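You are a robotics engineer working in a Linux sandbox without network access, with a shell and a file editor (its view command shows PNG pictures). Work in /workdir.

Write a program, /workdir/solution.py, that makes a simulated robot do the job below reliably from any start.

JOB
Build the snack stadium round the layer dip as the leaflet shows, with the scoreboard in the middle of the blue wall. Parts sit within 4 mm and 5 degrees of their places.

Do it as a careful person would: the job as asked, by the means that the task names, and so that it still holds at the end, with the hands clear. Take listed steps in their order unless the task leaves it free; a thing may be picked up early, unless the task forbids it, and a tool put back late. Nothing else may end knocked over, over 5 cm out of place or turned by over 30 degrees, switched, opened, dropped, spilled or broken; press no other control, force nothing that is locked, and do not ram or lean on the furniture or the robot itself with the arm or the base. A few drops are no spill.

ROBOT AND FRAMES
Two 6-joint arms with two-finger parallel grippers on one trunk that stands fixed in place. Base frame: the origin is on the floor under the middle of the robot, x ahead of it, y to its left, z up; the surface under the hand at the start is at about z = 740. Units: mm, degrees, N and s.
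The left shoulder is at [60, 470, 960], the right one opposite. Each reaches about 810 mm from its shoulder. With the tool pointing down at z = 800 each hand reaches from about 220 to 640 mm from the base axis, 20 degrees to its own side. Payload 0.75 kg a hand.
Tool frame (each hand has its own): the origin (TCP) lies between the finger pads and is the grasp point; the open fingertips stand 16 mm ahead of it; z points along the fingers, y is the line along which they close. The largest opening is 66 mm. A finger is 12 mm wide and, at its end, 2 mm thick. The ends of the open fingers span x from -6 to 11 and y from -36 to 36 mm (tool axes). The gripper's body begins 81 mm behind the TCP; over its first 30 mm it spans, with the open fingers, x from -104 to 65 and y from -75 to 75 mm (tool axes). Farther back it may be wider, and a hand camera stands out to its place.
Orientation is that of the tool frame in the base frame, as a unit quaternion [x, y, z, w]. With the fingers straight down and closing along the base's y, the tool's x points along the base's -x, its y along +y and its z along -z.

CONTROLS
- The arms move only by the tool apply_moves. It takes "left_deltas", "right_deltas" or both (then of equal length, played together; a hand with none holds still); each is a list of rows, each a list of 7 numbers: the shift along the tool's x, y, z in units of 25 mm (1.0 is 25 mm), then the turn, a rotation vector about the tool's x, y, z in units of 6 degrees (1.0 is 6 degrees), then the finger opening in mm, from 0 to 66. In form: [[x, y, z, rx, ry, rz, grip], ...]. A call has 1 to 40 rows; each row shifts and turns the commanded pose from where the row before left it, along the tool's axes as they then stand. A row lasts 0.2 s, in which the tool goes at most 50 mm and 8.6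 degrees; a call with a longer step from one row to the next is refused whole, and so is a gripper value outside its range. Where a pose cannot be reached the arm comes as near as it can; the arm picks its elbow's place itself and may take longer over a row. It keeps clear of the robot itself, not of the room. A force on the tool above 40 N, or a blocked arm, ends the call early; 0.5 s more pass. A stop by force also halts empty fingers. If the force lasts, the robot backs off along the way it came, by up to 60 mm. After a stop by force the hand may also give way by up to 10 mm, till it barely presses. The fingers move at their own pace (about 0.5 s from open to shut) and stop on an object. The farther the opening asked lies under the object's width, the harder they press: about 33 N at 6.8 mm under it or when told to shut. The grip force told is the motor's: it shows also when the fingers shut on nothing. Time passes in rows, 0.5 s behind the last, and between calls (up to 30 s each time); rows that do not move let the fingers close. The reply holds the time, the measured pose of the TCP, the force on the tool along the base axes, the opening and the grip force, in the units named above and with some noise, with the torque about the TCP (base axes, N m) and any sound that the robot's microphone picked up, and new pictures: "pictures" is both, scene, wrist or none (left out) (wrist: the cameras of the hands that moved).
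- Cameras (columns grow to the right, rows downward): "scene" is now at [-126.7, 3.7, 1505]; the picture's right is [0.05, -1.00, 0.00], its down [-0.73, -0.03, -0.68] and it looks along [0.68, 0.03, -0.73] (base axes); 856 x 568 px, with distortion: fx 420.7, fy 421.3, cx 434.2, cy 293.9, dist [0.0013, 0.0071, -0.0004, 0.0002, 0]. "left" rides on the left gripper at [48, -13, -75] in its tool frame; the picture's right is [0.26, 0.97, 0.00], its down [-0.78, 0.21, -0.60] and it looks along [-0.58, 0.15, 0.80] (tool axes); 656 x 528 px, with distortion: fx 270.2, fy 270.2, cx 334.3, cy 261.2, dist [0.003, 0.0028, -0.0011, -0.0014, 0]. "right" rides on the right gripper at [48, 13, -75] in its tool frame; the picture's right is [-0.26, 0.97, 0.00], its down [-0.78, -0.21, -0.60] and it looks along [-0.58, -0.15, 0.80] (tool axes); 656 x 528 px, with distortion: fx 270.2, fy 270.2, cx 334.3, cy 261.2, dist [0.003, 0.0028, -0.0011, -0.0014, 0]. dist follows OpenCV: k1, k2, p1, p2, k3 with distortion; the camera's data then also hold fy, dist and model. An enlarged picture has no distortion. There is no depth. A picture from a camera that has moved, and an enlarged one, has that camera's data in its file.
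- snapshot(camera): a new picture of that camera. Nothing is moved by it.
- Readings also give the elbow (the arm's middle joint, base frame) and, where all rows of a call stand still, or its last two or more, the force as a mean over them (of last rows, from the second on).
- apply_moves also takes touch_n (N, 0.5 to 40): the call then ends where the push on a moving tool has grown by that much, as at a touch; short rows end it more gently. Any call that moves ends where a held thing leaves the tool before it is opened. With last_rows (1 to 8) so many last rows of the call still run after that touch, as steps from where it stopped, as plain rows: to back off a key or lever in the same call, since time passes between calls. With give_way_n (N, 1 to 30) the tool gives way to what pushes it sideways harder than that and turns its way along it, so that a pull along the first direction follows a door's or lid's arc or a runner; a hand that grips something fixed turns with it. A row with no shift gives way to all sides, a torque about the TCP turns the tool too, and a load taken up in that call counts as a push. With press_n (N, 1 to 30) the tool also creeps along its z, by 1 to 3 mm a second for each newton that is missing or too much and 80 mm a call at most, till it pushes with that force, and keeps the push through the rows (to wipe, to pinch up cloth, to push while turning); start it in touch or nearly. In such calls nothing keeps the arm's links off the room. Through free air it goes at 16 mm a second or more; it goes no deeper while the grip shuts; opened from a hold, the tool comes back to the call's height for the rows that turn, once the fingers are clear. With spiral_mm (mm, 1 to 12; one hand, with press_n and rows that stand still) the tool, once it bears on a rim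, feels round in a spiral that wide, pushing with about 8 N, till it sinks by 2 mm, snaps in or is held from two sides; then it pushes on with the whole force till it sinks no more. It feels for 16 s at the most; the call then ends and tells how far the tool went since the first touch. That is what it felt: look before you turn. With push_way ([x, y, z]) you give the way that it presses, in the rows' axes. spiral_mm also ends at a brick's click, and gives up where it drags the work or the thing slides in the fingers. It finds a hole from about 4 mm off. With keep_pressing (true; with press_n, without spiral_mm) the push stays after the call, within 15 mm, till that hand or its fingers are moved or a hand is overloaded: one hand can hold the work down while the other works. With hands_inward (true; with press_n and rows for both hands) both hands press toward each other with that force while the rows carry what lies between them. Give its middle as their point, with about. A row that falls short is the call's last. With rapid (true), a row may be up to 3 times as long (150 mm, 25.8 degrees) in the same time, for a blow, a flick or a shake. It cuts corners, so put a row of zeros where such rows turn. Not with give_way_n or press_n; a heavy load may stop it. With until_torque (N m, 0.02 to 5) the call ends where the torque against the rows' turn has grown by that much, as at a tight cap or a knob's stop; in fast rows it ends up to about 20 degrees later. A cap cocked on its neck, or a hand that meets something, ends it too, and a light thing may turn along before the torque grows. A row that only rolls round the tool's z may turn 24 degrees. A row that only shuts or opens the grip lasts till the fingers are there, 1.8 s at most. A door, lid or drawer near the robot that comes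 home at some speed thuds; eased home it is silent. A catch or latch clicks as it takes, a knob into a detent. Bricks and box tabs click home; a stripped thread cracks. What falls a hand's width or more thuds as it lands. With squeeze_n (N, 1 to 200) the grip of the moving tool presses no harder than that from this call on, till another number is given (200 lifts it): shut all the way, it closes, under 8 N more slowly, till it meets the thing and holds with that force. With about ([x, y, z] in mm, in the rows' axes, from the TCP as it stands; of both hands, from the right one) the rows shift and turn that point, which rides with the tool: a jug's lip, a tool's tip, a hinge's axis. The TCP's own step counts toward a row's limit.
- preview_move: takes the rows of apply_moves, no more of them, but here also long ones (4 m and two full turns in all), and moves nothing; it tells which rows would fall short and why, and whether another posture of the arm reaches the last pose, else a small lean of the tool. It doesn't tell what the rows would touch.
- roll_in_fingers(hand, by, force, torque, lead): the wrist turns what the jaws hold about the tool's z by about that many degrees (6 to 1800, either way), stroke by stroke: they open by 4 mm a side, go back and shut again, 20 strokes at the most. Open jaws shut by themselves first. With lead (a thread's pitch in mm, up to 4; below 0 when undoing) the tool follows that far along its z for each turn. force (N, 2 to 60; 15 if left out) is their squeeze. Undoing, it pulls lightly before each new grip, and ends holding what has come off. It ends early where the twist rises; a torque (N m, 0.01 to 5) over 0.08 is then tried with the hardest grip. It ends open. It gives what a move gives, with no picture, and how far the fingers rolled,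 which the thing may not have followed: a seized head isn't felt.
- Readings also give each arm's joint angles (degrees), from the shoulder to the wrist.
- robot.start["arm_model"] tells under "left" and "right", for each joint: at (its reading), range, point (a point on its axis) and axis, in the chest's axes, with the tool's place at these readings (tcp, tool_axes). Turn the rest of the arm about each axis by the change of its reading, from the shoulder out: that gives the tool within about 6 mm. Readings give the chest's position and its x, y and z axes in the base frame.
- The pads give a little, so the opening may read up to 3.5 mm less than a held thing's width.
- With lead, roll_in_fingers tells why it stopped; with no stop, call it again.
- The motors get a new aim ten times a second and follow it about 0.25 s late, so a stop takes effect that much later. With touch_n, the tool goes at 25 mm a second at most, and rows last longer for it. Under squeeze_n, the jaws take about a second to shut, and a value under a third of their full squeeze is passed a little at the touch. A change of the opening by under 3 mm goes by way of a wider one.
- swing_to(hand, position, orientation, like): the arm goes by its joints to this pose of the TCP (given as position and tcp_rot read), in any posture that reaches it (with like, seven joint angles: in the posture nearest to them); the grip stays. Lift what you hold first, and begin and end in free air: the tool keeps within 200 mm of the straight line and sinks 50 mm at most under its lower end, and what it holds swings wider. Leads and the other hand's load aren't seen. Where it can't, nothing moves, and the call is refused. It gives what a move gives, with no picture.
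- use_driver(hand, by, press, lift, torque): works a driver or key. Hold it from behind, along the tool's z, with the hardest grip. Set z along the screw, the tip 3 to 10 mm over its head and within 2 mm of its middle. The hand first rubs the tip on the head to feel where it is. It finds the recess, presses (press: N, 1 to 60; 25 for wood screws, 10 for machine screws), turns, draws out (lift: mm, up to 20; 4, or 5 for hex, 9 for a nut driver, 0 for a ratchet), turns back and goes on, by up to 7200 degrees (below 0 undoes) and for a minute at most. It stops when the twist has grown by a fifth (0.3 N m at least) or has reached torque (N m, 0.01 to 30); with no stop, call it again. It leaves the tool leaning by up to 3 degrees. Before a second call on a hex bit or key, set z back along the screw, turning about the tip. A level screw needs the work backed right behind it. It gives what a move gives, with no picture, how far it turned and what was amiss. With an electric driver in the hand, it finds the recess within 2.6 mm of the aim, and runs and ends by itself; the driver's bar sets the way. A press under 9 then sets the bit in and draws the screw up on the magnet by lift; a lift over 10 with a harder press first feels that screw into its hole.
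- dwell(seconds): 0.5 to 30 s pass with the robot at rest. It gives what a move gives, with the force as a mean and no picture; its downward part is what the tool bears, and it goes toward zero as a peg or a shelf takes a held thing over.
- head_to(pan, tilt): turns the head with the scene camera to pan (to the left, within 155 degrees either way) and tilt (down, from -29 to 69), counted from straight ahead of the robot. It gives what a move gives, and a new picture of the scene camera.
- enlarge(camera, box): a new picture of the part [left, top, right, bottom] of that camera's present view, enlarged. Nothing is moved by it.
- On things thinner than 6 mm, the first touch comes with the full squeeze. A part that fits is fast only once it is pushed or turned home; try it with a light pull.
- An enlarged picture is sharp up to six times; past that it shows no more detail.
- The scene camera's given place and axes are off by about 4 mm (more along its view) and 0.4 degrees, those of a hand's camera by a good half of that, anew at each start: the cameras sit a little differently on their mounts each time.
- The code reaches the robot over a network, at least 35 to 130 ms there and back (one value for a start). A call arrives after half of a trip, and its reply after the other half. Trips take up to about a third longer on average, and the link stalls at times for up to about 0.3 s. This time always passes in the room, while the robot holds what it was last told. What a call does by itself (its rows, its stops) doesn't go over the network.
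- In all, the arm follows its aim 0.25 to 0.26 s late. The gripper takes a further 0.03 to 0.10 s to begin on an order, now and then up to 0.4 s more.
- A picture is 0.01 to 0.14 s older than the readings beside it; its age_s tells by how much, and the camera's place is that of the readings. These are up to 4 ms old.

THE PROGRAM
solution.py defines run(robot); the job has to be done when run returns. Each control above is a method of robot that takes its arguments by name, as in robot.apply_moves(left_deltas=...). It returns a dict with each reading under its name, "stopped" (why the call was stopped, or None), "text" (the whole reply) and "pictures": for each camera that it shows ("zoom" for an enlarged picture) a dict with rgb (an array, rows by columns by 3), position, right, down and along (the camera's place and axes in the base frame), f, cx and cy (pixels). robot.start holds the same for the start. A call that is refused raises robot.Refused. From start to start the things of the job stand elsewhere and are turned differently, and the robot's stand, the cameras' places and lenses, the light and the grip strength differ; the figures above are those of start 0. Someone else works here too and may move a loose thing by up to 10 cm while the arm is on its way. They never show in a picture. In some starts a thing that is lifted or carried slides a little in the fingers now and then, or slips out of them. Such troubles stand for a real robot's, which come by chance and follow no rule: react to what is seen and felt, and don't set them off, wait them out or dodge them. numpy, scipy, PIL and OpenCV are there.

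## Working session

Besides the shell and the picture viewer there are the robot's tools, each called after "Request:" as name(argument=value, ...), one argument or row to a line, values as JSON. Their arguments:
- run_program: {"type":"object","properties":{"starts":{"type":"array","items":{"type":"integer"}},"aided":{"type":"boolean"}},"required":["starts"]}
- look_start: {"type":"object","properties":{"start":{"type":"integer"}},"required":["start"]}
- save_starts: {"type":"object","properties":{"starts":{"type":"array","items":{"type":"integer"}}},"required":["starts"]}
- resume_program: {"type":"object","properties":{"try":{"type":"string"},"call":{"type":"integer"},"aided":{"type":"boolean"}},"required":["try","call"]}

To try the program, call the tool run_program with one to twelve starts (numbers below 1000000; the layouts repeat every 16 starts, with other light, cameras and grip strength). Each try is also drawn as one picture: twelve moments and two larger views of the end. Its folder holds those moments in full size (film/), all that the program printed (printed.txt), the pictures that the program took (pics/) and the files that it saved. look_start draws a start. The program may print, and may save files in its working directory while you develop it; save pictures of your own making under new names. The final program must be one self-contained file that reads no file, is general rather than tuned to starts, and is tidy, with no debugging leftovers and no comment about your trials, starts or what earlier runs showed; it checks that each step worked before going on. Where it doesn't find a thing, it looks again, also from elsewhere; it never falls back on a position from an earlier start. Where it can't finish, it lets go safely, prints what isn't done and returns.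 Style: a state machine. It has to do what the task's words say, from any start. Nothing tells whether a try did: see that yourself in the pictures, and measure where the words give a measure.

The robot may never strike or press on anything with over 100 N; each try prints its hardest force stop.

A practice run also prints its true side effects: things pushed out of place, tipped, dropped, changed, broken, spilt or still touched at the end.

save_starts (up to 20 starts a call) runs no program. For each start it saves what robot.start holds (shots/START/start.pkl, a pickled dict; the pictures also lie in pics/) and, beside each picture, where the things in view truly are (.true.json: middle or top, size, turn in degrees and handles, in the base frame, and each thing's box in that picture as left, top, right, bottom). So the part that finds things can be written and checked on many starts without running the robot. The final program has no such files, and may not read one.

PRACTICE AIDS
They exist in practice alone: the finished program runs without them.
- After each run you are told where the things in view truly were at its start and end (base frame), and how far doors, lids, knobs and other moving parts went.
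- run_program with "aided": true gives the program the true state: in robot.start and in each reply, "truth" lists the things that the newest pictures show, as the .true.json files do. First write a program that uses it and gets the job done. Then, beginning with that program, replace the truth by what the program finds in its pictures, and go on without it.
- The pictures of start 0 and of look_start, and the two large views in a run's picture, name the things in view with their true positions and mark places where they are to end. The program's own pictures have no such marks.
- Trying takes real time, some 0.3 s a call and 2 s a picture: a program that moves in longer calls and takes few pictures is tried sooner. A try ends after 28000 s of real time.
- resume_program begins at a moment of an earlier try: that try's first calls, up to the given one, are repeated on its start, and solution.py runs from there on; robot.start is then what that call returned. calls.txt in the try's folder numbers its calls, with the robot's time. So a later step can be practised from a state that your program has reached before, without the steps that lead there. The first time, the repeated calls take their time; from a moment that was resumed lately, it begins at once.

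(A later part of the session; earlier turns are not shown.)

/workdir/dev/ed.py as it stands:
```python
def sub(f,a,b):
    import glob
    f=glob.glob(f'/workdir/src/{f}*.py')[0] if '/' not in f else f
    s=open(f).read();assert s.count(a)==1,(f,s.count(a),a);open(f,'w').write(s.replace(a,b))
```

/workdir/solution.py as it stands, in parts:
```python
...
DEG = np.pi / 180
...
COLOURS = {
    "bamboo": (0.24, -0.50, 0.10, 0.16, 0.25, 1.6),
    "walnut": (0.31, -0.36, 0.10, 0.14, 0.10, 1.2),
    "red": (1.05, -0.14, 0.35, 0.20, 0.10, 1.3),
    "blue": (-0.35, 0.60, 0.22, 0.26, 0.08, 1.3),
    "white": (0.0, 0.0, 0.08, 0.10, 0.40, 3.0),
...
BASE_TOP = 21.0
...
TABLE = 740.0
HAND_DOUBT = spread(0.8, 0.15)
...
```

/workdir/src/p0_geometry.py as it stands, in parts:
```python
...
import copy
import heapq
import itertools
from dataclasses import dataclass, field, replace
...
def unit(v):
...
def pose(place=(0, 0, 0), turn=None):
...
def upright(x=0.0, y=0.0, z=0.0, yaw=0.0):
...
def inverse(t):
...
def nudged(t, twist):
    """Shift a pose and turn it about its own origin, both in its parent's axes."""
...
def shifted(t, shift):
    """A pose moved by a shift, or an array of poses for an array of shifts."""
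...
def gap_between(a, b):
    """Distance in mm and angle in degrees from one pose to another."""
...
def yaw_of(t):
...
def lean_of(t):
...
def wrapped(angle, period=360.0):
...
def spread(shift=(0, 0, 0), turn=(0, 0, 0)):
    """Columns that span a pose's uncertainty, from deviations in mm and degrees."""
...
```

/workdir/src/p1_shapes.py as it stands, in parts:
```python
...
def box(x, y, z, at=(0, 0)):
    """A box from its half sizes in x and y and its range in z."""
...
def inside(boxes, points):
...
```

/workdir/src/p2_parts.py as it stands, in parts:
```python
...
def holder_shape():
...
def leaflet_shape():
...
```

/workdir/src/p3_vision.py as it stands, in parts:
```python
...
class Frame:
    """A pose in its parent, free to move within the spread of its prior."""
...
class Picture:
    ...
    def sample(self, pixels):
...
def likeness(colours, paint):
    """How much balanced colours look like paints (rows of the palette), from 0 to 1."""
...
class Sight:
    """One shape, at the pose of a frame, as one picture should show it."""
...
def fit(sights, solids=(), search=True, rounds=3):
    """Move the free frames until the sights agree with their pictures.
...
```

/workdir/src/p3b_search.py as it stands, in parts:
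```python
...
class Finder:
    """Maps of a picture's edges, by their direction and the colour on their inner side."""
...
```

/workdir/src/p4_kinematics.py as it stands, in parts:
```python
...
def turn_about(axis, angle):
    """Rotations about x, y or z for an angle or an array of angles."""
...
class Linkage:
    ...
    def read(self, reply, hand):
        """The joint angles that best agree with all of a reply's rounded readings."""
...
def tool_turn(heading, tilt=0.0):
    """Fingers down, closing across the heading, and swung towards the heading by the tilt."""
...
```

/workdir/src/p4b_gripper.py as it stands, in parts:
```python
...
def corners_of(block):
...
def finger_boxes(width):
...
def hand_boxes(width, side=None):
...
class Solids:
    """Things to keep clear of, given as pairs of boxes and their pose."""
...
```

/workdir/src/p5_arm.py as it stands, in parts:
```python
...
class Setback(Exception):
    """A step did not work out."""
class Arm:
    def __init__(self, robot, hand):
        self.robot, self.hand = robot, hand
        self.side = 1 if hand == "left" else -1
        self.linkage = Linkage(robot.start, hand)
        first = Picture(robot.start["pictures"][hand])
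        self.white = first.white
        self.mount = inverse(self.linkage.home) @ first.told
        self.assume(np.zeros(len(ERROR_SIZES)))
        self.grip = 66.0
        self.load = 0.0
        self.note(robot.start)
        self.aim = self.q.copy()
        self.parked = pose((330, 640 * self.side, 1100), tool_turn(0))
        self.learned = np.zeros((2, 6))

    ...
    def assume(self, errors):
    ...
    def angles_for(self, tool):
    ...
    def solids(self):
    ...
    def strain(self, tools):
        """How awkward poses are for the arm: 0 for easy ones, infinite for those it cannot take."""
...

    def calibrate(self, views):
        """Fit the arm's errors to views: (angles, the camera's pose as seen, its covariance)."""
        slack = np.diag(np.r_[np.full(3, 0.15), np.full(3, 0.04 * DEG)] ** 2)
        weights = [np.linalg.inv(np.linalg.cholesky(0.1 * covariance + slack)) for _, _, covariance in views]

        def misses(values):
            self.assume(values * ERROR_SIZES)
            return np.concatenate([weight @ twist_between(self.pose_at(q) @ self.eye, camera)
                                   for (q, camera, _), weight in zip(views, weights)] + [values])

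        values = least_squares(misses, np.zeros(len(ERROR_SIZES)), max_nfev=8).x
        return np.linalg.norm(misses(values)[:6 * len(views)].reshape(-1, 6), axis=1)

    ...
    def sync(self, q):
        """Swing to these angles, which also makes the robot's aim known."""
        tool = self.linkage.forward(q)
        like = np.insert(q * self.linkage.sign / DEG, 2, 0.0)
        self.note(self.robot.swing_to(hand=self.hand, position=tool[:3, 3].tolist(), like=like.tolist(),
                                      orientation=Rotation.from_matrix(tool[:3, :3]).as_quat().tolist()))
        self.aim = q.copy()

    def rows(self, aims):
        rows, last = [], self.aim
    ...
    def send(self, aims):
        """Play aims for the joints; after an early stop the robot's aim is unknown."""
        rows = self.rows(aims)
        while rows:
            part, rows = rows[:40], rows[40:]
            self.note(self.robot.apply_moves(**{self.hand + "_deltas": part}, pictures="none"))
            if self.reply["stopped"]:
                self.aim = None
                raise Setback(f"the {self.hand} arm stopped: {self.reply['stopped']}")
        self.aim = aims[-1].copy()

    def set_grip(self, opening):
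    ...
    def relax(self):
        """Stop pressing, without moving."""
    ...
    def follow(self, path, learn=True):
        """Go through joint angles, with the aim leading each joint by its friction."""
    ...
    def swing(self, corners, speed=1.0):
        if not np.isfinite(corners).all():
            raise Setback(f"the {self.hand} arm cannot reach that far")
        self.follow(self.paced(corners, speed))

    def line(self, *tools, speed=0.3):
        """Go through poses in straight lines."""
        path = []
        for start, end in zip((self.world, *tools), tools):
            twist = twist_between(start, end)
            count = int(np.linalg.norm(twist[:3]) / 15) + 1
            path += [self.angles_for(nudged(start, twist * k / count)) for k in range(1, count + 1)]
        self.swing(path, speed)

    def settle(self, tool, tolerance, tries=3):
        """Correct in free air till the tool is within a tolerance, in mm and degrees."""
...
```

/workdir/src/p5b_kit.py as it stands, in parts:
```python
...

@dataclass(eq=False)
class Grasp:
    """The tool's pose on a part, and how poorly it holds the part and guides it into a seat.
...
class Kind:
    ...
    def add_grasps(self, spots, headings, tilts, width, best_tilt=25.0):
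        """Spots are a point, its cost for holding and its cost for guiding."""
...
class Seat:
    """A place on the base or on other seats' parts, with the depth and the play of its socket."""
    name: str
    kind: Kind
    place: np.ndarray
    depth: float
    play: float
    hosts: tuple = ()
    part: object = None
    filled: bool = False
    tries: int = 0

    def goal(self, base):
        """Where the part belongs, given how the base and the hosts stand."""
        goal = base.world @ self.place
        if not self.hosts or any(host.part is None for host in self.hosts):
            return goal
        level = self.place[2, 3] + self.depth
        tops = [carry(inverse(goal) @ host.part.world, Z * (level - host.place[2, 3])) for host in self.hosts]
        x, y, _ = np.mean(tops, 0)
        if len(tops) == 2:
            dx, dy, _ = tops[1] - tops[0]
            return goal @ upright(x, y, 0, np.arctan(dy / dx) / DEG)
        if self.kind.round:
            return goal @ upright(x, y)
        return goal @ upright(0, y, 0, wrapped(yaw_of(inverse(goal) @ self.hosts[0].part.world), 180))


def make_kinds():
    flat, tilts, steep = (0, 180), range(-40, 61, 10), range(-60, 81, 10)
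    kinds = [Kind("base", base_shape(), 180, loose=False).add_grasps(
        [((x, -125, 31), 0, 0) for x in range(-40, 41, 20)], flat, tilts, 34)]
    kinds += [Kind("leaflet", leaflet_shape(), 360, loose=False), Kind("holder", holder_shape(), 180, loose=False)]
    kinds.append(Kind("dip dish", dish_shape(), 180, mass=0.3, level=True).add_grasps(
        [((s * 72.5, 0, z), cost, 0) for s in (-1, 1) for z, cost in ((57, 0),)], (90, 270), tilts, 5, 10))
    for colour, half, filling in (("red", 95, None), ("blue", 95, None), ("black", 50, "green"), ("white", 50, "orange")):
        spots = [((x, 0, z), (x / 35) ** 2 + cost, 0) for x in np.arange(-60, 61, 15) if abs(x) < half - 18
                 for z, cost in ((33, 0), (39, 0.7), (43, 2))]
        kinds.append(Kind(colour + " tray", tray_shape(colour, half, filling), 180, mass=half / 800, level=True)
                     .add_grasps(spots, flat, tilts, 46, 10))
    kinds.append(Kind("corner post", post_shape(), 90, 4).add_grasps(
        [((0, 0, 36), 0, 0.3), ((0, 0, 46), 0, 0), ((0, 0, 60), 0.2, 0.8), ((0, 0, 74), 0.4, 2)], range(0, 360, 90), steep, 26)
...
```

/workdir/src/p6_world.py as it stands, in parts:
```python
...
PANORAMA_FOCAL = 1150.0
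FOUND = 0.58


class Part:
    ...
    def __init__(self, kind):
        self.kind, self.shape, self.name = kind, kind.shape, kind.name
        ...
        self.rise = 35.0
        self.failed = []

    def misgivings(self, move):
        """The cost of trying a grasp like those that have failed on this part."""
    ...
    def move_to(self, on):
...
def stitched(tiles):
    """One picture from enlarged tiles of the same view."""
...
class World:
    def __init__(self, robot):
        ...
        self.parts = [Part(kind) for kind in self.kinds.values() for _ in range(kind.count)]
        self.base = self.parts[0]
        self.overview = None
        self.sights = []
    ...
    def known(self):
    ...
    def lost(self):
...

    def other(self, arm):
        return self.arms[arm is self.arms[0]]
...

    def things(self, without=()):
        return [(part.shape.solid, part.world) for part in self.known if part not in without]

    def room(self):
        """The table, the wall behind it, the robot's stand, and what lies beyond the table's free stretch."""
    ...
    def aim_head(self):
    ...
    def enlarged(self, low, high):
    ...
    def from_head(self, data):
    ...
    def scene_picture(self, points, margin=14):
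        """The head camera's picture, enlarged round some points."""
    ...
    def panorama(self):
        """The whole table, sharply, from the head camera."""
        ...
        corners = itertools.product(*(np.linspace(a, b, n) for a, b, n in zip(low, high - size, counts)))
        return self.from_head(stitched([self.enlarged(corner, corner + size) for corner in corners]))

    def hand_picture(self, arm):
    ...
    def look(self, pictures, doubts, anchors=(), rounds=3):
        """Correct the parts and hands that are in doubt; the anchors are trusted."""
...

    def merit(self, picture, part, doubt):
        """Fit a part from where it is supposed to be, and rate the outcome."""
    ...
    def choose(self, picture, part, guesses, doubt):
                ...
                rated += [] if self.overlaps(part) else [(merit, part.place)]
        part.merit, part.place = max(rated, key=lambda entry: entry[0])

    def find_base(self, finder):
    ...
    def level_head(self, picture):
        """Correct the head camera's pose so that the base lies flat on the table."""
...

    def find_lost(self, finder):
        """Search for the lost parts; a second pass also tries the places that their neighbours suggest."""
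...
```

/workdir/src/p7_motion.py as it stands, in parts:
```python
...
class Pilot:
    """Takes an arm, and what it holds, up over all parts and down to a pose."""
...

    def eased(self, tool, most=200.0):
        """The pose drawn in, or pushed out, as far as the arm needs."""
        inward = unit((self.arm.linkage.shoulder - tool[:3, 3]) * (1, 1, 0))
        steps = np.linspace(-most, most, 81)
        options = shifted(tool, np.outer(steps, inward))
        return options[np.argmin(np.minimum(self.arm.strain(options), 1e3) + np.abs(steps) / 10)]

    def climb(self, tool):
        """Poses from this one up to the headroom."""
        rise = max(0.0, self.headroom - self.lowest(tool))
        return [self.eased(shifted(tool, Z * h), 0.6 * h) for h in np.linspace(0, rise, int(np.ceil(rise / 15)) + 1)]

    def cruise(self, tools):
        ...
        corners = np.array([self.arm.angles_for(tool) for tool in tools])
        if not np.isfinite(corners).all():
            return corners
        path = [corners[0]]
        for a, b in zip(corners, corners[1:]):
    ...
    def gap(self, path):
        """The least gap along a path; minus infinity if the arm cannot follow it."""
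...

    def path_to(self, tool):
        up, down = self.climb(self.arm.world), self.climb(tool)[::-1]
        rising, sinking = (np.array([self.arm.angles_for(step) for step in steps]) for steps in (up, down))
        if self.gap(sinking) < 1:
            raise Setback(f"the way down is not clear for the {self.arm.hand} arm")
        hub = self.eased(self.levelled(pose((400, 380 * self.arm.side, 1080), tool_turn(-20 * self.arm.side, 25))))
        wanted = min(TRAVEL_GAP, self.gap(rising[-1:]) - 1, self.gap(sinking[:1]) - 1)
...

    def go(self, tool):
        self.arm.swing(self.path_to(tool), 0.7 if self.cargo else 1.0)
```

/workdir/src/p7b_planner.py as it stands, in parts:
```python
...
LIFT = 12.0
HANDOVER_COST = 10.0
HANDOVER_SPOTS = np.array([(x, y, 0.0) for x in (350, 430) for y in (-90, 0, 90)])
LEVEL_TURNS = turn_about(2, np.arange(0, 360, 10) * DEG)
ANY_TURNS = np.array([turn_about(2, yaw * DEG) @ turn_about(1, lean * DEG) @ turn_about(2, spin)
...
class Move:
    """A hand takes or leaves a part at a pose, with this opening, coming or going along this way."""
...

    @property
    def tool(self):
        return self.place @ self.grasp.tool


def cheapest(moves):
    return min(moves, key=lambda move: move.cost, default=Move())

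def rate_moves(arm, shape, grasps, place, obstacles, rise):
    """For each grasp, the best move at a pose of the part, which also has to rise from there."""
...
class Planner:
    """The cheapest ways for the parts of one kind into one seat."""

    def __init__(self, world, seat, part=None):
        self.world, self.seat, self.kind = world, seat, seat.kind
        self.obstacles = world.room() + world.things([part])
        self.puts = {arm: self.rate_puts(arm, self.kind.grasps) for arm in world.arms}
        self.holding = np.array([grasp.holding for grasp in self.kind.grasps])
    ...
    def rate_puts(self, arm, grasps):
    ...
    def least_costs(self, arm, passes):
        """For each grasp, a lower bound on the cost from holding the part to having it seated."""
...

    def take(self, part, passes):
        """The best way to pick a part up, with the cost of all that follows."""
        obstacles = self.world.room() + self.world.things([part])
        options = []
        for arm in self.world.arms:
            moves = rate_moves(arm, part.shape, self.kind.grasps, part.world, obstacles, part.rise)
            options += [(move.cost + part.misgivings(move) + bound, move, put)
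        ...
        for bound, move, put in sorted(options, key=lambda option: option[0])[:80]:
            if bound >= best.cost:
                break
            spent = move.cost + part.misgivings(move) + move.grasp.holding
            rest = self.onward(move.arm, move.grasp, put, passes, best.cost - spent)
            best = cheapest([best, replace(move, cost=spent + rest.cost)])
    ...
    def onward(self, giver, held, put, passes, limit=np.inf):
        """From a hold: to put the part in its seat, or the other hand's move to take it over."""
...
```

```bash
cd /workdir/dev; export OMP_NUM_THREADS=1; python3 - <<'EOF'
from ed import sub
sub('p0','import heapq\n','')
# kit
sub('p5b','''        [((x, -125, 31), 0, 0) for x in range(-40, 41, 20)], flat, tilts, 34)]
    kinds += [Kind("leaflet", leaflet_shape(), 360, loose=False), Kind("holder", holder_shape(), 180, loose=False)]''',
'''        [((x, -125, 31), 0, 0) for x in (-60, 0, 60)], flat, tilts, 34)]
    kinds.append(Kind("leaflet", leaflet_shape(), 360, loose=False))
    kinds.append(Kind("holder", holder_shape(), 180, loose=False).add_grasps(
        [((x, 0, 25), 0, 0) for x in (-125, -50, 32, 90, 125)], flat, tilts, 32))''')
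sub('p5b','''        [((s * 72.5, 0, z), cost, 0) for s in (-1, 1) for z, cost in ((57, 0),)], (90, 270), tilts, 5, 10))''',
'''        [((s * 72.5, 0, 57), 0, 0) for s in (-1, 1)], (90, 270), tilts, 5, 10))''')
# planner
sub('p7b','''    def __init__(self, world, seat, part=None):
        self.world, self.seat, self.kind = world, seat, seat.kind
        self.obstacles = world.room() + world.things([part])
''','''    def __init__(self, world, seat, obstacles):
        self.world, self.seat, self.kind, self.obstacles = world, seat, seat.kind, obstacles
''')
sub('p7b','''    def take(self, part, passes):
        """The best way to pick a part up, with the cost of all that follows."""
        obstacles = self.world.room() + self.world.things([part])
        options = []
        for arm in self.world.arms:
            moves = rate_moves(arm, part.shape, self.kind.grasps, part.world, obstacles, part.rise)''','''    def take(self, part, passes, limit=np.inf):
        """The best way to pick a part up, with the cost of all that follows."""
        options = []
        for arm in self.world.arms:
            moves = rate_moves(arm, part.shape, self.kind.grasps, part.world, self.obstacles, part.rise)''')
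sub('p7b','''            if bound >= best.cost:
                break
            spent = move.cost + part.misgivings(move) + move.grasp.holding
            rest = self.onward(move.arm, move.grasp, put, passes, best.cost - spent)''','''            limit = min(limit, best.cost - GOOD_ENOUGH)
            if bound >= limit:
                break
            spent = move.cost + part.misgivings(move) + move.grasp.holding
            rest = self.onward(move.arm, move.grasp, put, passes, limit - spent)''')
sub('p7b','HANDOVER_COST = 10.0\n','HANDOVER_COST = 10.0\nGOOD_ENOUGH = 0.7\n')
sub('p7b','''    @property
    def tool(self):
        return self.place @ self.grasp.tool
''','''    @property
    def tool(self):
        return self.place @ self.grasp.tool

    def backed(self, distance):
        return shifted(self.tool, self.way * distance)
''')
# world
sub('p6','''        self.failed = []
''','''        self.failed = []
        self.shifts = 0
''')
sub('p6','''    @property
    def headroom(self):''','''    def obstacles(self, without=()):
        return self.room() + self.things(without)

    @property
    def headroom(self):''')
sub('p6','''    def other(self, arm):''','''    def free(self, kind):
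        """The known parts of a kind that are not in their seats."""
        return [part for part in self.known if part.kind is kind and all(seat.part is not part for seat in self.seats)]

    def other(self, arm):''')
sub('p6','''        self.base = self.parts[0]
        self.overview = None''','''        self.base, _, self.holder = self.parts[:3]
        self.overview = self.table_view = None''')
sub('p6','''        return self.from_head(stitched([self.enlarged(corner, corner + size) for corner in corners]))''',
'''        self.table_view = self.from_head(stitched([self.enlarged(corner, corner + size) for corner in corners]))
        return self.table_view

    def bare(self, spots, radius):
        """Whether the last panorama showed the bare table round each spot."""
        ring = carry(upright(z=TABLE), turn_about(2, np.arange(12) * np.pi / 6) @ X * radius)
        pixels = self.table_view.pixels(spots[:, None] + np.vstack([ring, (ring + TABLE * Z) / 2]))
        return (likeness(self.table_view.sample(pixels), np.array(COLOURS["cream"])) > 0.5).all(1)''')
sub('p6','''    def merit(self, picture, part, doubt):''','''    def confirm(self, pictures, doubts):
        """Look, with growing doubt, till the pictures bear out the parts; the first of them has to be in view."""
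        kept = {thing: thing.stand if thing in self.arms else thing.place for thing in doubts}
        wanted, missing = next(iter(doubts)), []
        for scale in (1, 3, 6):
            seen = self.look(pictures, {thing: doubt * (scale if thing in missing else scale ** 0.5)
                                        for thing, doubt in doubts.items()})
            missing = [part for part, outcome in seen.items()
                       if outcome.share < SURE and (outcome.count >= ENOUGH or part is wanted)]
            if not missing and seen[wanted].count >= ENOUGH:
                return
            for thing, value in kept.items():
                setattr(thing, "stand" if thing in self.arms else "place", value)
        raise Setback(f"the {(missing or [wanted])[0].name} does not show where it should be")

    def recheck(self, picture, parts):
        """Correct the standing parts that a picture shows well, and return those that it shows to be gone."""
        gone = []
        for part in parts:
            place = part.place
            seen = self.look([picture], {part: STANDING_DOUBT})[part]
            if seen.share < FOUND or seen.count < 2 * ENOUGH:
                part.place = place
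            if seen.share < GONE and seen.count >= 2 * ENOUGH:
                gone.append(part)
        return gone

    def merit(self, picture, part, doubt):''')
sub('p6','FOUND = 0.58\n','GONE, SURE, FOUND = 0.35, 0.5, 0.58\nENOUGH = 25\n')
sub('p6','        part.merit, part.place = max(rated, key=lambda entry: entry[0])','        _, part.place = max(rated, key=lambda entry: entry[0])')
sub('p6','''    @property
    def corners(self):
        return carry(self.world, self.shape.corners)
''','''    def hold_doubt(self):
        """How the part may have shifted between the pads, and turned about them."""
        doubt = spread((1.5, 0.5, 1.5), (1.2, 2.5, 1.2))
        doubt[:3, 3:] = np.cross(doubt[3:, 3:].T, self.place[:3, 3]).T
        return np.column_stack([doubt, np.r_[0, 0, 0, self.place[:3, 2] * 5 * DEG]]) if self.kind.round else doubt

    @property
    def corners(self):
        return carry(self.world, self.shape.corners)
''')
# arm: a stop leaves the aim only roughly known
sub('p5_','''        """Play aims for the joints; after an early stop the robot's aim is unknown."""''','''        """Play aims for the joints; after an early stop the robot's aim is only roughly known."""''')
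sub('p5_','''                self.aim = None
''','''                self.aim, self.synced = self.q.copy(), False
''')
sub('p5_','''        self.aim = q.copy()

    def rows''','''        self.aim, self.synced = q.copy(), True

    def rows''')
sub('p5_','''        self.aim = self.q.copy()
        self.parked''','''        self.aim, self.synced = self.q.copy(), False
        self.parked''')
sub('p5b','''    part: object = None
    filled: bool = False
''','''    part: object = None
''')
EOF
cat > ../src/p7c_foreman.py <<'EOF'
# ---------------------------------------------------------------------------
# Errands: what to do next, so that every part and every seat is within reach
# ---------------------------------------------------------------------------

EASY = 5.0
PULLS = (24.0, 43.0)
SPARE_SPOTS = np.array([(x, y, 0.0) for x in range(250, 541, 15) for y in range(-450, 451, 25)])


@dataclass
class Errand:
    """A part to be taken by a move, and then seated, dragged to an end pose, or else put aside."""
    part: Part
    move: Move
    seat: Seat = None
    passes: int = 0
    end: np.ndarray = None
    turn: np.ndarray = None
    misses: int = 0


def dragged(part, point, pull):
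    """Where a flat part ends when it is pulled over the table by one of its points."""
    lever = carry(part.world, point) * (1, 1, 0) - part.world[:3, 3] * (1, 1, 0)
    size = 0.27 * np.linalg.norm(np.ptp(part.shape.bounds, axis=0)[:2])
    turn = np.cross(lever, pull) / (size ** 2 + lever @ lever)
    return nudged(part.world, np.r_[pull - np.cross(turn, lever), turn])


class Foreman:
    def __init__(self, world):
        self.world = world
        self.reserved = []
        self.base_plan = None
        self.prepared = False

    def next_errand(self, seat):
        """An errand on the way to filling a seat, or None if there is no way."""
        errand = None if self.prepared else self.base_errand() or self.stranded_errand()
        self.prepared = errand is None
        errand = errand or self.delivery(seat)
        for part in self.world.free(seat.kind):
            errand = errand or self.fetching(part)
        return errand

    def delivery(self, seat):
        world, best = self.world, Errand(None, Move())
        planners = {part: Planner(world, seat, world.obstacles([part])) for part in world.free(seat.kind)}
        for passes in (0, 1, 2):
            for part, planner in planners.items():
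                move = planner.take(part, passes, best.move.cost)
                if move.cost < best.move.cost:
                    best = Errand(part, move, seat, passes)
            if best.part and passes:
                return best
        return None

    def foreseen(self, seat):
        """What will stand about when a seat's turn comes, less the free parts of its own kind."""
        world = self.world
        earlier = world.seats[:world.seats.index(seat)]
        used = [part for part in world.known if any(part.kind is other.kind for other in (*earlier, seat))]
        return world.obstacles(used) + [(other.kind.shape.solid, other.goal(world.base)) for other in earlier]

    def last_seat(self, kind):
        return [seat for seat in self.world.seats if seat.kind is kind][-1]

    @property
    def small_parts(self):
        return [part for part in self.world.known if part.kind.pinches and part.on is None]

    # Bringing the far seats within reach

    def awkwardness(self, place, limit=np.inf):
        """How hard the far seats would be to fill if the base stood at this place."""
        world, total = self.world, 0.0
        for seat in reversed([seat for seat in world.seats if seat.place[1, 3] > 0]):
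            built = [(other.kind.shape.solid, place @ other.place) for other in world.seats[:world.seats.index(seat)]]
            moved = replace(seat, place=inverse(world.base.world) @ place @ seat.place)
            planner = Planner(world, moved, world.room() + built + [(world.base.shape.solid, place)])
            total += np.clip(min(planner.least_costs(arm, 0).min() for arm in world.arms) - EASY, 0, 100)
            if total >= limit:
                break
        return total

    def plan_base(self):
        """The grasps and the end pose for drawing the base nearer, if that is worth while."""
        world, base = self.world, self.world.base
        others = Solids(world.things([base, *self.small_parts]))
        best, plan = self.awkwardness(base.world) - EASY, ()
        for pull, x in itertools.product(PULLS, (0, 60, -60)):
            grasps = [grasp for grasp in base.kind.grasps if grasp.tool[0, 3] == x]
            end = dragged(base, grasps[0].tool[:3, 3], -pull * X)
            if best > 0 and others.gap(base.shape.solid, end)[0] > 4:
                cost = self.awkwardness(end, best)
                if cost < best:
                    best, plan = cost - 1, (grasps, end)
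        return plan

    def base_errand(self):
        if self.base_plan is None:
            self.base_plan = self.plan_base()
        return self.handling(self.world.base, *self.base_plan) if self.base_plan and not self.world.base.shifts else None

    # Bringing the far parts within reach

    def stranded_errand(self):
        """Fetch a part that the growing stadium would cut off."""
        for part in sorted(self.small_parts, key=lambda part: part.place[0, 3]):
            seat = self.last_seat(part.kind)
            later = self.grip(part, part.kind.grasps, self.foreseen(seat))
            stranded = later.cost > EASY
            if not stranded and part.kind.count == 1:
                stranded = Planner(self.world, seat, self.foreseen(seat)).take(part, 1).cost > HANDOVER_COST + 3 * EASY
            errand = stranded and self.fetching(part)
            if errand:
                return errand
        return None

    def fetching(self, part, depth=0):
        """Put a small part aside, after drawing the holder back if it is in the hand's way."""
        world, holder = self.world, self.world.holder
        if part not in self.small_parts or part.shifts > 1 or depth > 2:
            return None
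        grasps = part.kind.grasps + part.kind.pinches
        best, end = self.grip(part, grasps, world.obstacles(self.small_parts)).cost, None
        if holder.place is not None and not holder.shifts:
            group = [holder, *world.riders(holder)]
            for pull in PULLS:
                shift = -pull * holder.world[:3, 0] * np.sign(holder.world[0, 0])
                moved = [(other.shape.solid, shifted(other.world, shift)) for other in group]
                cost = self.grip(part, grasps, world.obstacles(self.small_parts + group) + moved).cost if best > EASY else best
                if cost < best - 3:
                    best, end = cost, shifted(holder.world, shift)
        return end is not None and self.handling(holder, holder.kind.grasps, end, depth) or self.handling(part, grasps, None, depth)

    def grip(self, part, grasps, obstacles, end=None):
        """The best move to take a part, or to drag it to an end pose and leave it there."""
        moves = []
        for arm in self.world.arms:
            taking = rate_moves(arm, part.shape, grasps, part.world, obstacles, part.rise * (end is None))
            leaving = taking if end is None else rate_moves(arm, part.shape, grasps, end, obstacles, 0)
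            moves += [replace(move, cost=max(move.cost, last.cost) + move.grasp.holding + part.misgivings(move))
                      for move, last in zip(taking, leaving) if move.arm]
        return cheapest(moves)

    def handling(self, part, grasps, end=None, depth=0):
        """The errand to drag a part or put it aside, or one that first clears the way for that."""
        world = self.world
        small = [other for other in self.small_parts if other is not part]
        ideal, actual = (self.grip(part, grasps, world.obstacles([part, *away]), end) for away in (small, []))
        if not ideal.arm:
            return None
        places = [part.world] if end is None else [part.world, end]
        swept = [(hand_boxes(ideal.opening, ideal.arm.side), replace(ideal, place=place).backed(distance))
                 for place in places for distance in WAY_OUT]
        run_over = [] if end is None else [other for other in small if Solids(world.things_of([other])).gap(part.shape.solid, end)[0] < 8]
        if not run_over and actual.cost <= ideal.cost + 2:
            return Errand(part, actual, end=end)
        self.reserved += swept + [(part.shape.solid, places[-1])]
        nearest = min(run_over or small, key=lambda other: Solids(swept).gap(other.shape.solid, other.world)[0])
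        return self.fetching(nearest, depth + 1) or (Errand(part, actual, end=end) if actual.arm and not run_over else None)

    def spare_move(self, part, arm, held):
        """Where a hand can leave a part on the table so that it is easy to take on to its seat."""
        world, seat = self.world, self.last_seat(part.kind)
        radius = np.abs(part.shape.bounds[:, :2]).max()
        spots = SPARE_SPOTS[world.bare(SPARE_SPOTS, 0.5 * radius + 12)]
        places = shifted(upright(z=TABLE), spots)[:, None] @ np.array([upright(yaw=yaw) for yaw in range(0, 360, 15)])
        gaps = Solids(world.things([part]) + self.reserved).gap(part.shape.solid, places).reshape(places.shape[:2])
        planner = Planner(world, seat, self.foreseen(seat))
        wanted = {taker: np.argsort(planner.least_costs(taker, 0))[:16] for taker in world.arms}
        bounds = {taker: planner.least_costs(taker, 1)[wanted[taker]] for taker in world.arms}
        costs = np.where(gaps > 20, arm.strain(places @ held.tool), np.inf) + np.min(
            [taker.strain(places @ part.kind.grasps[index].tool) + bound
             for taker in world.arms for index, bound in zip(wanted[taker], bounds[taker])], axis=0).clip(max=50)
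        options = [(costs[row, column], places[row, column]) for row in range(len(spots)) for column in np.argsort(costs[row])[:3]]
        best = Move()
        for bound, place in sorted(options, key=lambda option: option[0])[:200]:
            if bound >= best.cost - GOOD_ENOUGH:
                break
            move = rate_moves(arm, part.shape, [held], place, world.obstacles([part]), LIFT)[0]
            if move.arm:
                obstacles = planner.obstacles + world.things_of([other for other in world.free(part.kind) if other is not part])
                again = min(taking.cost + bound for taker in world.arms for taking, bound in zip(rate_moves(
                    taker, part.shape, [part.kind.grasps[index] for index in wanted[taker]], place, obstacles, part.rise), bounds[taker]))
                best = cheapest([best, replace(move, cost=move.cost + min(again, 50))])
        return best


EOF
python3 - <<'EOF'
from ed import sub
sub('p6','''    def things(self, without=()):
        return [(part.shape.solid, part.world) for part in self.known if part not in without]
''','''    def riders(self, carrier):
        """The parts that stand in or on another."""
        low, high = carrier.shape.bounds
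        return [part for part in self.known if part is not carrier and part.on not in self.arms
                and inside(np.array([[low, high + 80 * Z]]), carry(inverse(carrier.world), part.world[None, :3, 3]))[0]]

    def things(self, without=()):
        return solids_of(part for part in self.known if part not in without)
''')
sub('p6','''@dataclass
class Seen:''','''def solids_of(parts):
    return [(part.shape.solid, part.world) for part in parts]


@dataclass
class Seen:''')
s=open('/workdir/src/p7c_foreman.py').read().replace('world.things_of(','solids_of(');open('/workdir/src/p7c_foreman.py','w').write(s)
EOF
cat > ../src/p8_builder.py <<'EOF'
# ---------------------------------------------------------------------------
# The state machine
# ---------------------------------------------------------------------------

BASE_DOUBT = spread((1.5, 1.5, 0), (0, 0, 0.4))
SEATED_DOUBT = spread((0.8, 0.8, 0.3), (0.4, 0.4, 2))
LEFT_DOUBT = spread(1.5, (1.5, 1.5, 2))
HOVER = 2.5
ENTRY = 14.0
MOST_LAG = 5.0
SEARCH_OFFSETS = [(0, 0), (0, 0), (1, 0), (-1, 0), (0, 1), (0, -1), (1, 1), (-1, -1), (1, -1), (-1, 1)]
MOST_SETBACKS = 8

# Views of the base for calibrating an arm: heading, tilt, distance and the aim's offset to the arm's side.
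CALIBRATION_VIEWS = [(0, 0, 200, 120), (-60, 15, 190, 90), (60, 20, 190, 90), (0, 35, 220, 0), (-115, -10, 170, 120), (90, 0, 170, 140)]


class State(Enum):
    SURVEY = auto()
    CALIBRATE = auto()
    CHOOSE = auto()
    APPROACH = auto()
    GRASP = auto()
    DRAG = auto()
    LIFT = auto()
    ROUTE = auto()
    MEET = auto()
    TAKE_OVER = auto()
    CARRY = auto()
    ALIGN = auto()
    PUSH = auto()
    RELEASE = auto()
    RECOVER = auto()
    SEARCH = auto()
    INSPECT = auto()
    GIVE_UP = auto()
    DONE = auto()


class Builder:
    """Each state is a method of its name that returns the next state."""

    def __init__(self, robot):
        self.robot = robot
        self.world = World(robot)
        self.foreman = Foreman(self.world)
        self.errand = None
        self.holds = {}
        self.setbacks = 0

    def run(self, state=State.SURVEY):
        while state is not State.DONE:
            try:
                state = getattr(self, state.name.lower())()
            except (Setback, self.robot.Refused) as setback:
                print(f"{state.name}: {setback}")
                self.setbacks += 1
                state = State.RECOVER if self.setbacks < MOST_SETBACKS else State.GIVE_UP

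    # What the states share

    @property
    def part(self):
        return self.errand.part

    @property
    def move(self):
        return self.errand.move

    @property
    def arm(self):
        return self.errand.move.arm

    def travel(self, arm, tool):
        arm.assume(arm.errors)
        Pilot(self.world, arm).go(tool)

    def park(self, arm):
        if max(gap_between(arm.world, arm.parked)) > 30:
            self.travel(arm, arm.parked)
        if not arm.synced:
            arm.sync(arm.q)

    def observe(self, arms, doubts, focus):
        """Correct some parts, the first of which must show, from these hands' cameras and the head's."""
        pictures = [self.world.hand_picture(arm) for arm in arms] + [self.world.scene_picture(focus)]
        self.world.confirm(pictures, {**doubts, **{arm: HAND_DOUBT for arm in arms}})
        return pictures[-1]

    def observe_target(self, focus):
        """Look at the part that a hand is about to take, and aim the move at it."""
        part = self.part
        if part.on in self.world.arms:
            picture = self.observe(self.world.arms, {part: part.hold_doubt()}, focus)
        else:
            picture = self.observe([self.arm], {part: STANDING_DOUBT}, focus)
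        self.move.place = part.world
        return picture

    def observe_hold(self):
        self.observe([self.part.on], {self.part: self.part.hold_doubt()}, self.part.corners)

    def observe_seat(self, doubt):
        """Look at the part together with what it goes into."""
        seat, doubts = self.errand.seat, {self.part: doubt}
        if seat.depth:
            doubts.update({self.world.base: BASE_DOUBT, **{host.part: SEATED_DOUBT for host in seat.hosts}})
        self.observe([self.arm], doubts, np.vstack([self.part.corners, carry(self.goal, self.part.shape.corners)]))

    @property
    def goal(self):
        return self.errand.seat.goal(self.world.base) @ self.errand.turn

    @property
    def aim(self):
        """The goal, moved a little to each side in turn when the part keeps missing its socket."""
        return self.goal @ upright(*np.multiply(SEARCH_OFFSETS[self.errand.misses], 0.4 + self.errand.seat.play))

    def tool_at(self, height):
        return shifted(self.aim, Z * height) @ inverse(self.part.place)

    def misfit(self, goal):
        """How far the part's foot is from a pose: sideways, and in height at its lowest and highest corner."""
        foot = corners_of(self.part.shape.solid[0]) * (1, 1, 0)
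        offsets = carry(inverse(goal) @ self.part.world, foot) - foot
        return np.abs(offsets[:, :2]).max(), offsets[:, 2].min(), offsets[:, 2].max()

    def let_go(self, move):
        """Stop pressing, open the fingers and back out."""
        arm = move.arm
        arm.load = 0.0
        arm.relax()
        arm.set_grip(move.opening)
        near, far = (shifted(arm.world, move.way * distance) for distance in WAY_OUT[-2:])
        arm.line(arm.eased(near, 10), arm.eased(far, 30))

    # Getting ready

    def survey(self):
        world = self.world
        for arm in world.arms:
            arm.sync(arm.angles_for(arm.parked))
        world.aim_head()
        finder = Finder(world.panorama())
        world.find_base(finder)
        if world.base.place is None:
            raise Setback("the base is not to be seen")
        world.level_head(finder.picture)
        world.find_lost(finder)
        return State.CALIBRATE

    def calibrate(self):
        world, base = self.world, self.world.base
        for arm in world.arms:
            bearing = np.arctan2(*(carry(base.world, -60 * arm.side * X) - arm.linkage.shoulder)[1::-1]) / DEG
            views = []
            for heading, tilt, distance, offset in CALIBRATION_VIEWS:
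                turn = tool_turn(bearing + heading * arm.side, tilt)
                place = carry(base.world, (-offset * arm.side, -20, BASE_TOP)) - turn @ unit(Z - 0.2 * X) * distance
                place[2] = max(place[2], world.headroom + 20)
                self.travel(arm, arm.eased(pose(place, turn)))
                views += world.locate_camera(arm)
            if len(views) < 4:
                raise Setback(f"the {arm.hand} camera does not show the base well")
            arm.calibrate(views)
            self.park(arm)
        return State.CHOOSE

    def choose(self):
        seat = next((seat for seat in self.world.seats if seat.part is None), None)
        if seat is None:
            return State.INSPECT
        self.errand = self.foreman.next_errand(seat)
        if self.errand is None:
            raise Setback(f"no {seat.kind.name} can be brought to its place")
        return State.APPROACH

    # Taking a part

    def approach(self):
        """Bring the open hand to where it sees the part, and check that nothing has been moved."""
        world, arm, part, planned = self.world, self.arm, self.part, self.move.place
        if part.on not in world.arms:
            self.park(world.other(arm))
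        hover = self.move.backed(WAY_OUT[-1])
        self.travel(arm, arm.eased(shifted(hover, Z * max(0.0, TABLE + 115 - hover[2, 3]))))
        arm.set_grip(self.move.opening)
        if part.on in world.arms:
            self.observe_target(part.corners)
            return State.GRASP
        picture = self.observe_target(carry(pose(self.move.tool[:3, 3]), corners_of(box(90, 130, (-30, 30)))))
        near = [other for other in world.known if other is not part and other.kind.loose and other.on is None]
        for other in world.recheck(picture, near):
            raise Setback(f"the {other.name} has been moved")
        if max(gap_between(planned, part.world)) > 10:
            return State.CHOOSE
        return State.GRASP

    def grasp(self):
        world, arm, part, move = self.world, self.arm, self.part, self.move
        distances = np.arange(15.0, WAY_OUT[-1] + 1, 5)
        clear = Solids(solids_of([part])).gap(finger_boxes(0), move.backed(distances[:, None])) > 4
        distance = distances[np.argmax(clear) if clear.any() else -1]
        arm.line(*(arm.eased(move.backed(step), 30) for step in (max(distance, WAY_OUT[-2]), distance)))
        self.observe_target(part.corners)
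        things = Solids(world.things() + world.other(arm).solids())
        if things.gap(hand_boxes(move.opening, arm.side), move.backed(WAY_OUT[:, None])).min() < -0.5:
            raise Setback(f"there is no room to grasp the {part.name}")
        arm.settle(arm.eased(move.backed(distance), 30), 0.8, 2)
        arm.line(move.tool, speed=0.15)
        arm.settle(move.tool, 0.8, 2)
        if gap_between(arm.world, move.tool)[0] > 4:
            raise Setback(f"the fingers do not get round the {part.name}")
        arm.set_grip(0.0)
        square = move.grasp.squared or move.grasp
        if not square.width - 6 < arm.width < move.grasp.width + 4:
            raise Setback(f"the fingers have not closed on the {part.name}")
        self.holds[arm] = square if arm.width < square.width + 1 else move.grasp
        if self.errand.end is not None:
            return State.DRAG
        return State.TAKE_OVER if part.on in world.arms else State.LIFT

    def drag(self):
        world, arm, part, end = self.world, self.arm, self.part, self.errand.end
        riders = world.riders(part)
        for rider in riders:
            rider.move_to(part)
        part.shifts += 1
        arm.line(end @ inverse(part.world) @ arm.world, speed=0.1)
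        part.place = end
        for rider in riders:
            rider.move_to(None)
        self.let_go(self.move)
        self.foreman.reserved = []
        self.park(arm)
        picture = world.scene_picture(np.vstack([other.corners for other in (part, *riders)]))
        world.confirm([picture], {part: spread((4, 4, 0), (0, 0, 2))})
        world.recheck(picture, riders)
        return State.CHOOSE

    def lift(self):
        arm, part = self.arm, self.part
        part.on, part.place = arm, inverse(self.holds[arm].tool)
        arm.load = part.kind.mass
        arm.line(arm.eased(shifted(arm.world, Z * part.rise), 10), speed=0.15)
        self.observe_hold()
        return State.ROUTE

    def route(self):
        """Decide, from how the part now sits in the hand, whether to put it down or to pass it on."""
        world, errand, part = self.world, self.errand, self.part
        arm = part.on
        grasps = [replace(self.holds[arm], tool=inverse(part.place)), self.holds[arm]]
        grasps = grasps[max(gap_between(*(grasp.tool for grasp in grasps))) < 4:]
        move = Move()
        if errand.seat is not None and errand.seat.depth:
            planner = Planner(world, errand.seat, world.obstacles([part]))
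            for passes, held in itertools.product(range(max(errand.passes, 1), 3), grasps):
                move = move if move.arm else planner.onward(arm, held, planner.rate_puts(arm, [held])[0], passes)
        for held in grasps:
            if not move.arm and not part.kind.foot:
                move = self.foreman.spare_move(part, arm, held)
                errand.seat = move.arm and Seat("spare place", part.kind, inverse(world.base.world) @ move.place, 0, 3)
        if not move.arm:
            raise Setback(f"there is no way on for the {part.name}")
        errand.move = move
        if move.arm is not arm:
            errand.passes -= 1
            return State.MEET
        errand.turn = inverse(errand.seat.goal(world.base)) @ move.place
        return State.CARRY

    def meet(self):
        self.park(self.arm)
        self.travel(self.part.on, self.move.place @ inverse(self.part.place))
        self.observe_hold()
        self.move.place = self.part.world
        return State.APPROACH

    def take_over(self):
        arm, part, giver = self.arm, self.part, self.part.on
        part.on, part.place = arm, inverse(self.holds[arm].tool)
        opening = min(self.holds[giver].width + 2 * PLAYS[0], WIDEST)
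        self.let_go(Move(arm=giver, opening=opening, way=-giver.world[:3, 2]))
        arm.load = part.kind.mass
        self.park(giver)
        self.observe_hold()
        return State.ROUTE

    # Seating a part

    def carry(self):
        arm, part, height = self.arm, self.part, self.errand.seat.depth + LIFT
        self.park(self.world.other(arm))
        hold = part.place
        self.travel(arm, Pilot(self.world, arm).climb(self.tool_at(height))[-1])
        self.observe_seat(part.hold_doubt())
        if max(gap_between(inverse(hold), inverse(part.place))) > 4:
            return State.ROUTE
        Pilot(self.world, arm).sink(self.tool_at(height))
        self.observe_seat(part.hold_doubt() / 2)
        return State.ALIGN

    def align(self):
        """Hover just over the socket, till a look shows that little is left to correct."""
        arm, seat = self.arm, self.errand.seat
        for _ in range(4):
            self.hover()
            before = inverse(self.goal) @ self.part.world
            self.observe_seat(self.part.hold_doubt() / 2)
            if self.misfit(self.goal @ before)[0] < 0.3 + seat.play:
                self.hover()
                return State.PUSH
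        raise Setback(f"the {self.part.name} does not hold still over its place")

    def hover(self):
        seat = self.errand.seat
        for _ in range(6):
            side, low, high = self.misfit(self.aim)
            if side < 0.15 + 0.35 * seat.play and seat.depth + 0.8 < low and high < seat.depth + HOVER + 2.5:
                break
            self.arm.line(self.tool_at(seat.depth + HOVER), speed=0.1)

    def descend(self, floor):
        """Lower the part to a height over its place, or till something bears it."""
        arm, height = self.arm, self.misfit(self.goal)[1]
        while True:
            height -= 6 if ENTRY < height < self.errand.seat.depth - ENTRY else 3
            arm.follow([arm.reach(self.tool_at(height))], learn=False)
            now = np.mean(self.misfit(self.goal)[1:])
            if now < floor + 0.5 or now - height > MOST_LAG:
                return

    def push(self):
        arm, errand, depth = self.arm, self.errand, self.errand.seat.depth
        if not depth:
            self.descend(-4)
            return State.RELEASE
        for floor in (depth - ENTRY if depth > 2 * ENTRY else 0, 0, 0):
            self.descend(floor)
            self.observe_seat(self.part.hold_doubt())
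            _, low, high = self.misfit(self.goal)
            if high < 3:
                return State.RELEASE
            if high > depth - 4:
                break
        arm.line(shifted(arm.world, Z * (depth + HOVER + 3 - low)), speed=0.1)
        errand.misses = (errand.misses + 1) % len(SEARCH_OFFSETS)
        if not errand.misses:
            raise Setback(f"the {self.part.name} does not go into its place")
        self.observe_seat(self.part.hold_doubt() / 2)
        return State.ALIGN

    def release(self):
        world, part, seat = self.world, self.part, self.errand.seat
        part.move_to(world.base if seat.depth else None)
        if not seat.depth:
            part.place = upright(*part.place[:2, 3], TABLE, yaw_of(part.place))
            part.shifts += 1
        self.let_go(self.move)
        self.observe_seat(LEFT_DOUBT)
        if seat.depth and not world.sits(part, seat):
            part.rise = seat.depth + LIFT
            raise Setback(f"the {part.name} does not sit in its place")
        if seat.depth:
            seat.part, self.setbacks = part, 0
            print(f"{seat.name}: placed")
        return State.CHOOSE

    # When things go wrong, and at the end

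    def recover(self):
        """Find out what the hands hold, and get the empty ones clear."""
        world, errand = self.world, self.errand
        if errand is None:
            return State.SEARCH if world.base.place is not None else State.SURVEY
        part, move = errand.part, errand.move
        part.failed.append((move.arm, move.grasp))
        if part.on in world.arms and not self.still_held():
            part.on.load = 0.0
            part.on = part.place = None
        for arm in sorted(world.arms, key=lambda arm: arm is part.on):
            if arm is part.on:
                arm.line(*Pilot(world, arm).climb(arm.world), speed=0.2)
                if not arm.synced:
                    arm.sync(arm.q)
                return State.ROUTE
            if max(gap_between(arm.world, arm.parked)) > 30:
                self.let_go(move if arm is move.arm else Move(arm=arm, way=-arm.world[:3, 2]))
                self.park(arm)
        self.errand = None
        return State.SEARCH

    def still_held(self):
        try:
            self.observe_hold()
        except Setback:
            return False
        return True

    def search(self):
        """Check where everything is, and look for what is lost."""
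        world = self.world
        for arm in world.arms:
            self.park(arm)
        picture = world.panorama()
        world.confirm([picture], {world.base: BASE_DOUBT})
        for part in world.recheck(picture, [part for part in world.known if part.kind.loose]):
            world.forget(part)
        if world.lost:
            world.find_lost(Finder(picture))
        return State.CHOOSE

    def inspect(self):
        world = self.world
        for arm in world.arms:
            self.park(arm)
        seated = [seat.part for seat in world.seats]
        picture = world.scene_picture(np.vstack([part.corners for part in (world.base, *seated)]))
        world.confirm([picture], {world.base: BASE_DOUBT})
        gone = world.recheck(picture, seated)
        for seat in world.seats:
            if seat.part in gone or not world.sits(seat.part, seat):
                print(f"{seat.name}: seems to be out of place")
        print("The stadium is built.")
        return State.DONE

    def give_up(self):
        print("Not done:", ", ".join(seat.name for seat in self.world.seats if seat.part is None))
        return State.DONE


def run(robot):
    Builder(robot).run()
EOF
python3 - <<'EOF'
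from ed import sub
# eased belongs to the arm
sub('p7_','''    def eased(self, tool, most=200.0):
        """The pose drawn in, or pushed out, as far as the arm needs."""
        inward = unit((self.arm.linkage.shoulder - tool[:3, 3]) * (1, 1, 0))
        steps = np.linspace(-most, most, 81)
        options = shifted(tool, np.outer(steps, inward))
        return options[np.argmin(np.minimum(self.arm.strain(options), 1e3) + np.abs(steps) / 10)]

''','')
s=open('/workdir/src/p7_motion.py').read().replace('self.eased(','self.arm.eased(');open('/workdir/src/p7_motion.py','w').write(s)
sub('p5_','''    def calibrate(self, views):''','''    def eased(self, tool, most=200.0):
        """The pose drawn in, or pushed out, as far as the arm needs."""
        if self.strain(tool) < 2.5:
            return tool
        inward = unit((self.linkage.shoulder - tool[:3, 3]) * (1, 1, 0))
        steps = np.linspace(-most, most, 81)
        options = shifted(tool, np.outer(steps, inward))
        return options[np.argmin(np.clip(self.strain(options), 2.5, 1e3) + np.abs(steps) / 10)]

    def calibrate(self, views):''')
sub('p5_','''    @property
    def world(self):''','''    def reach(self, tool):
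        q = self.angles_for(tool)
        if not np.isfinite(q).all():
            raise Setback(f"the {self.hand} arm cannot reach that far")
        return q

    @property
    def world(self):''')
sub('p5_','''        if not np.isfinite(corners).all():
            raise Setback(f"the {self.hand} arm cannot reach that far")
        self.follow(self.paced''','''        self.follow(self.paced''')
sub('p5_','path += [self.angles_for(nudged','path += [self.reach(nudged')
sub('p7_','''    def path_to(self, tool):
        up, down = self.climb(self.arm.world), self.climb(tool)[::-1]
        rising, sinking = (np.array([self.arm.angles_for(step) for step in steps]) for steps in (up, down))
        if self.gap(sinking) < 1:
            raise Setback(f"the way down is not clear for the {self.arm.hand} arm")
''','''    def way_down(self, tool):
        path = np.array([self.arm.reach(step) for step in self.climb(tool)[::-1]])
        if self.gap(path) < 0:
            raise Setback(f"the way down is not clear for the {self.arm.hand} arm")
        return path

    def path_to(self, tool):
        up, down = self.climb(self.arm.world), self.climb(tool)[::-1]
        rising, sinking = np.array([self.arm.reach(step) for step in up]), self.way_down(tool)
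''')
sub('p7_','''    def go(self, tool):''','''    def sink(self, tool):
        self.arm.swing(self.way_down(tool), 0.3)

    def go(self, tool):''')
sub('p6','''    def find_lost(self, finder):''','''    def locate_camera(self, arm):
        """A view for calibrating an arm, if its camera shows the base well."""
        picture = self.hand_picture(arm)
        picture.camera = Frame(arm.world @ arm.eye, spread(7, 2.5))
        sight = Sight(picture, self.base.shape, Frame(self.base.world), most=400)
        fit([sight], [(part.shape, Frame(part.world)) for part in self.known if part is not self.base], rounds=4)
        return [(arm.q.copy(), picture.camera.local, picture.camera.covariance)] if sight.agreement > 0.75 else []

    def sits(self, part, seat):
        """Whether a part is as near to its place as the leaflet asks."""
        error = inverse(self.base.world @ seat.place) @ part.world
        turn = wrapped(yaw_of(error), part.kind.period)
        return np.linalg.norm(error[:3, 3]) < 3.5 and max(abs(turn), lean_of(error)) < 4.5

    def forget(self, part):
        part.on = part.place = None
        for seat in self.seats:
            if seat.part is part:
                seat.part = None

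    def find_lost(self, finder):''')
EOF
head -c 1500 ../runs/011_start0/calls.txt; ls ../runs/011_start0 ../runs/011_start0/pics | head -30
```

```text
head: cannot open '../runs/011_start0/calls.txt' for reading: No such file or directory
ls: cannot access '../runs/011_start0': No such file or directory
ls: cannot access '../runs/011_start0/pics': No such file or directory
```

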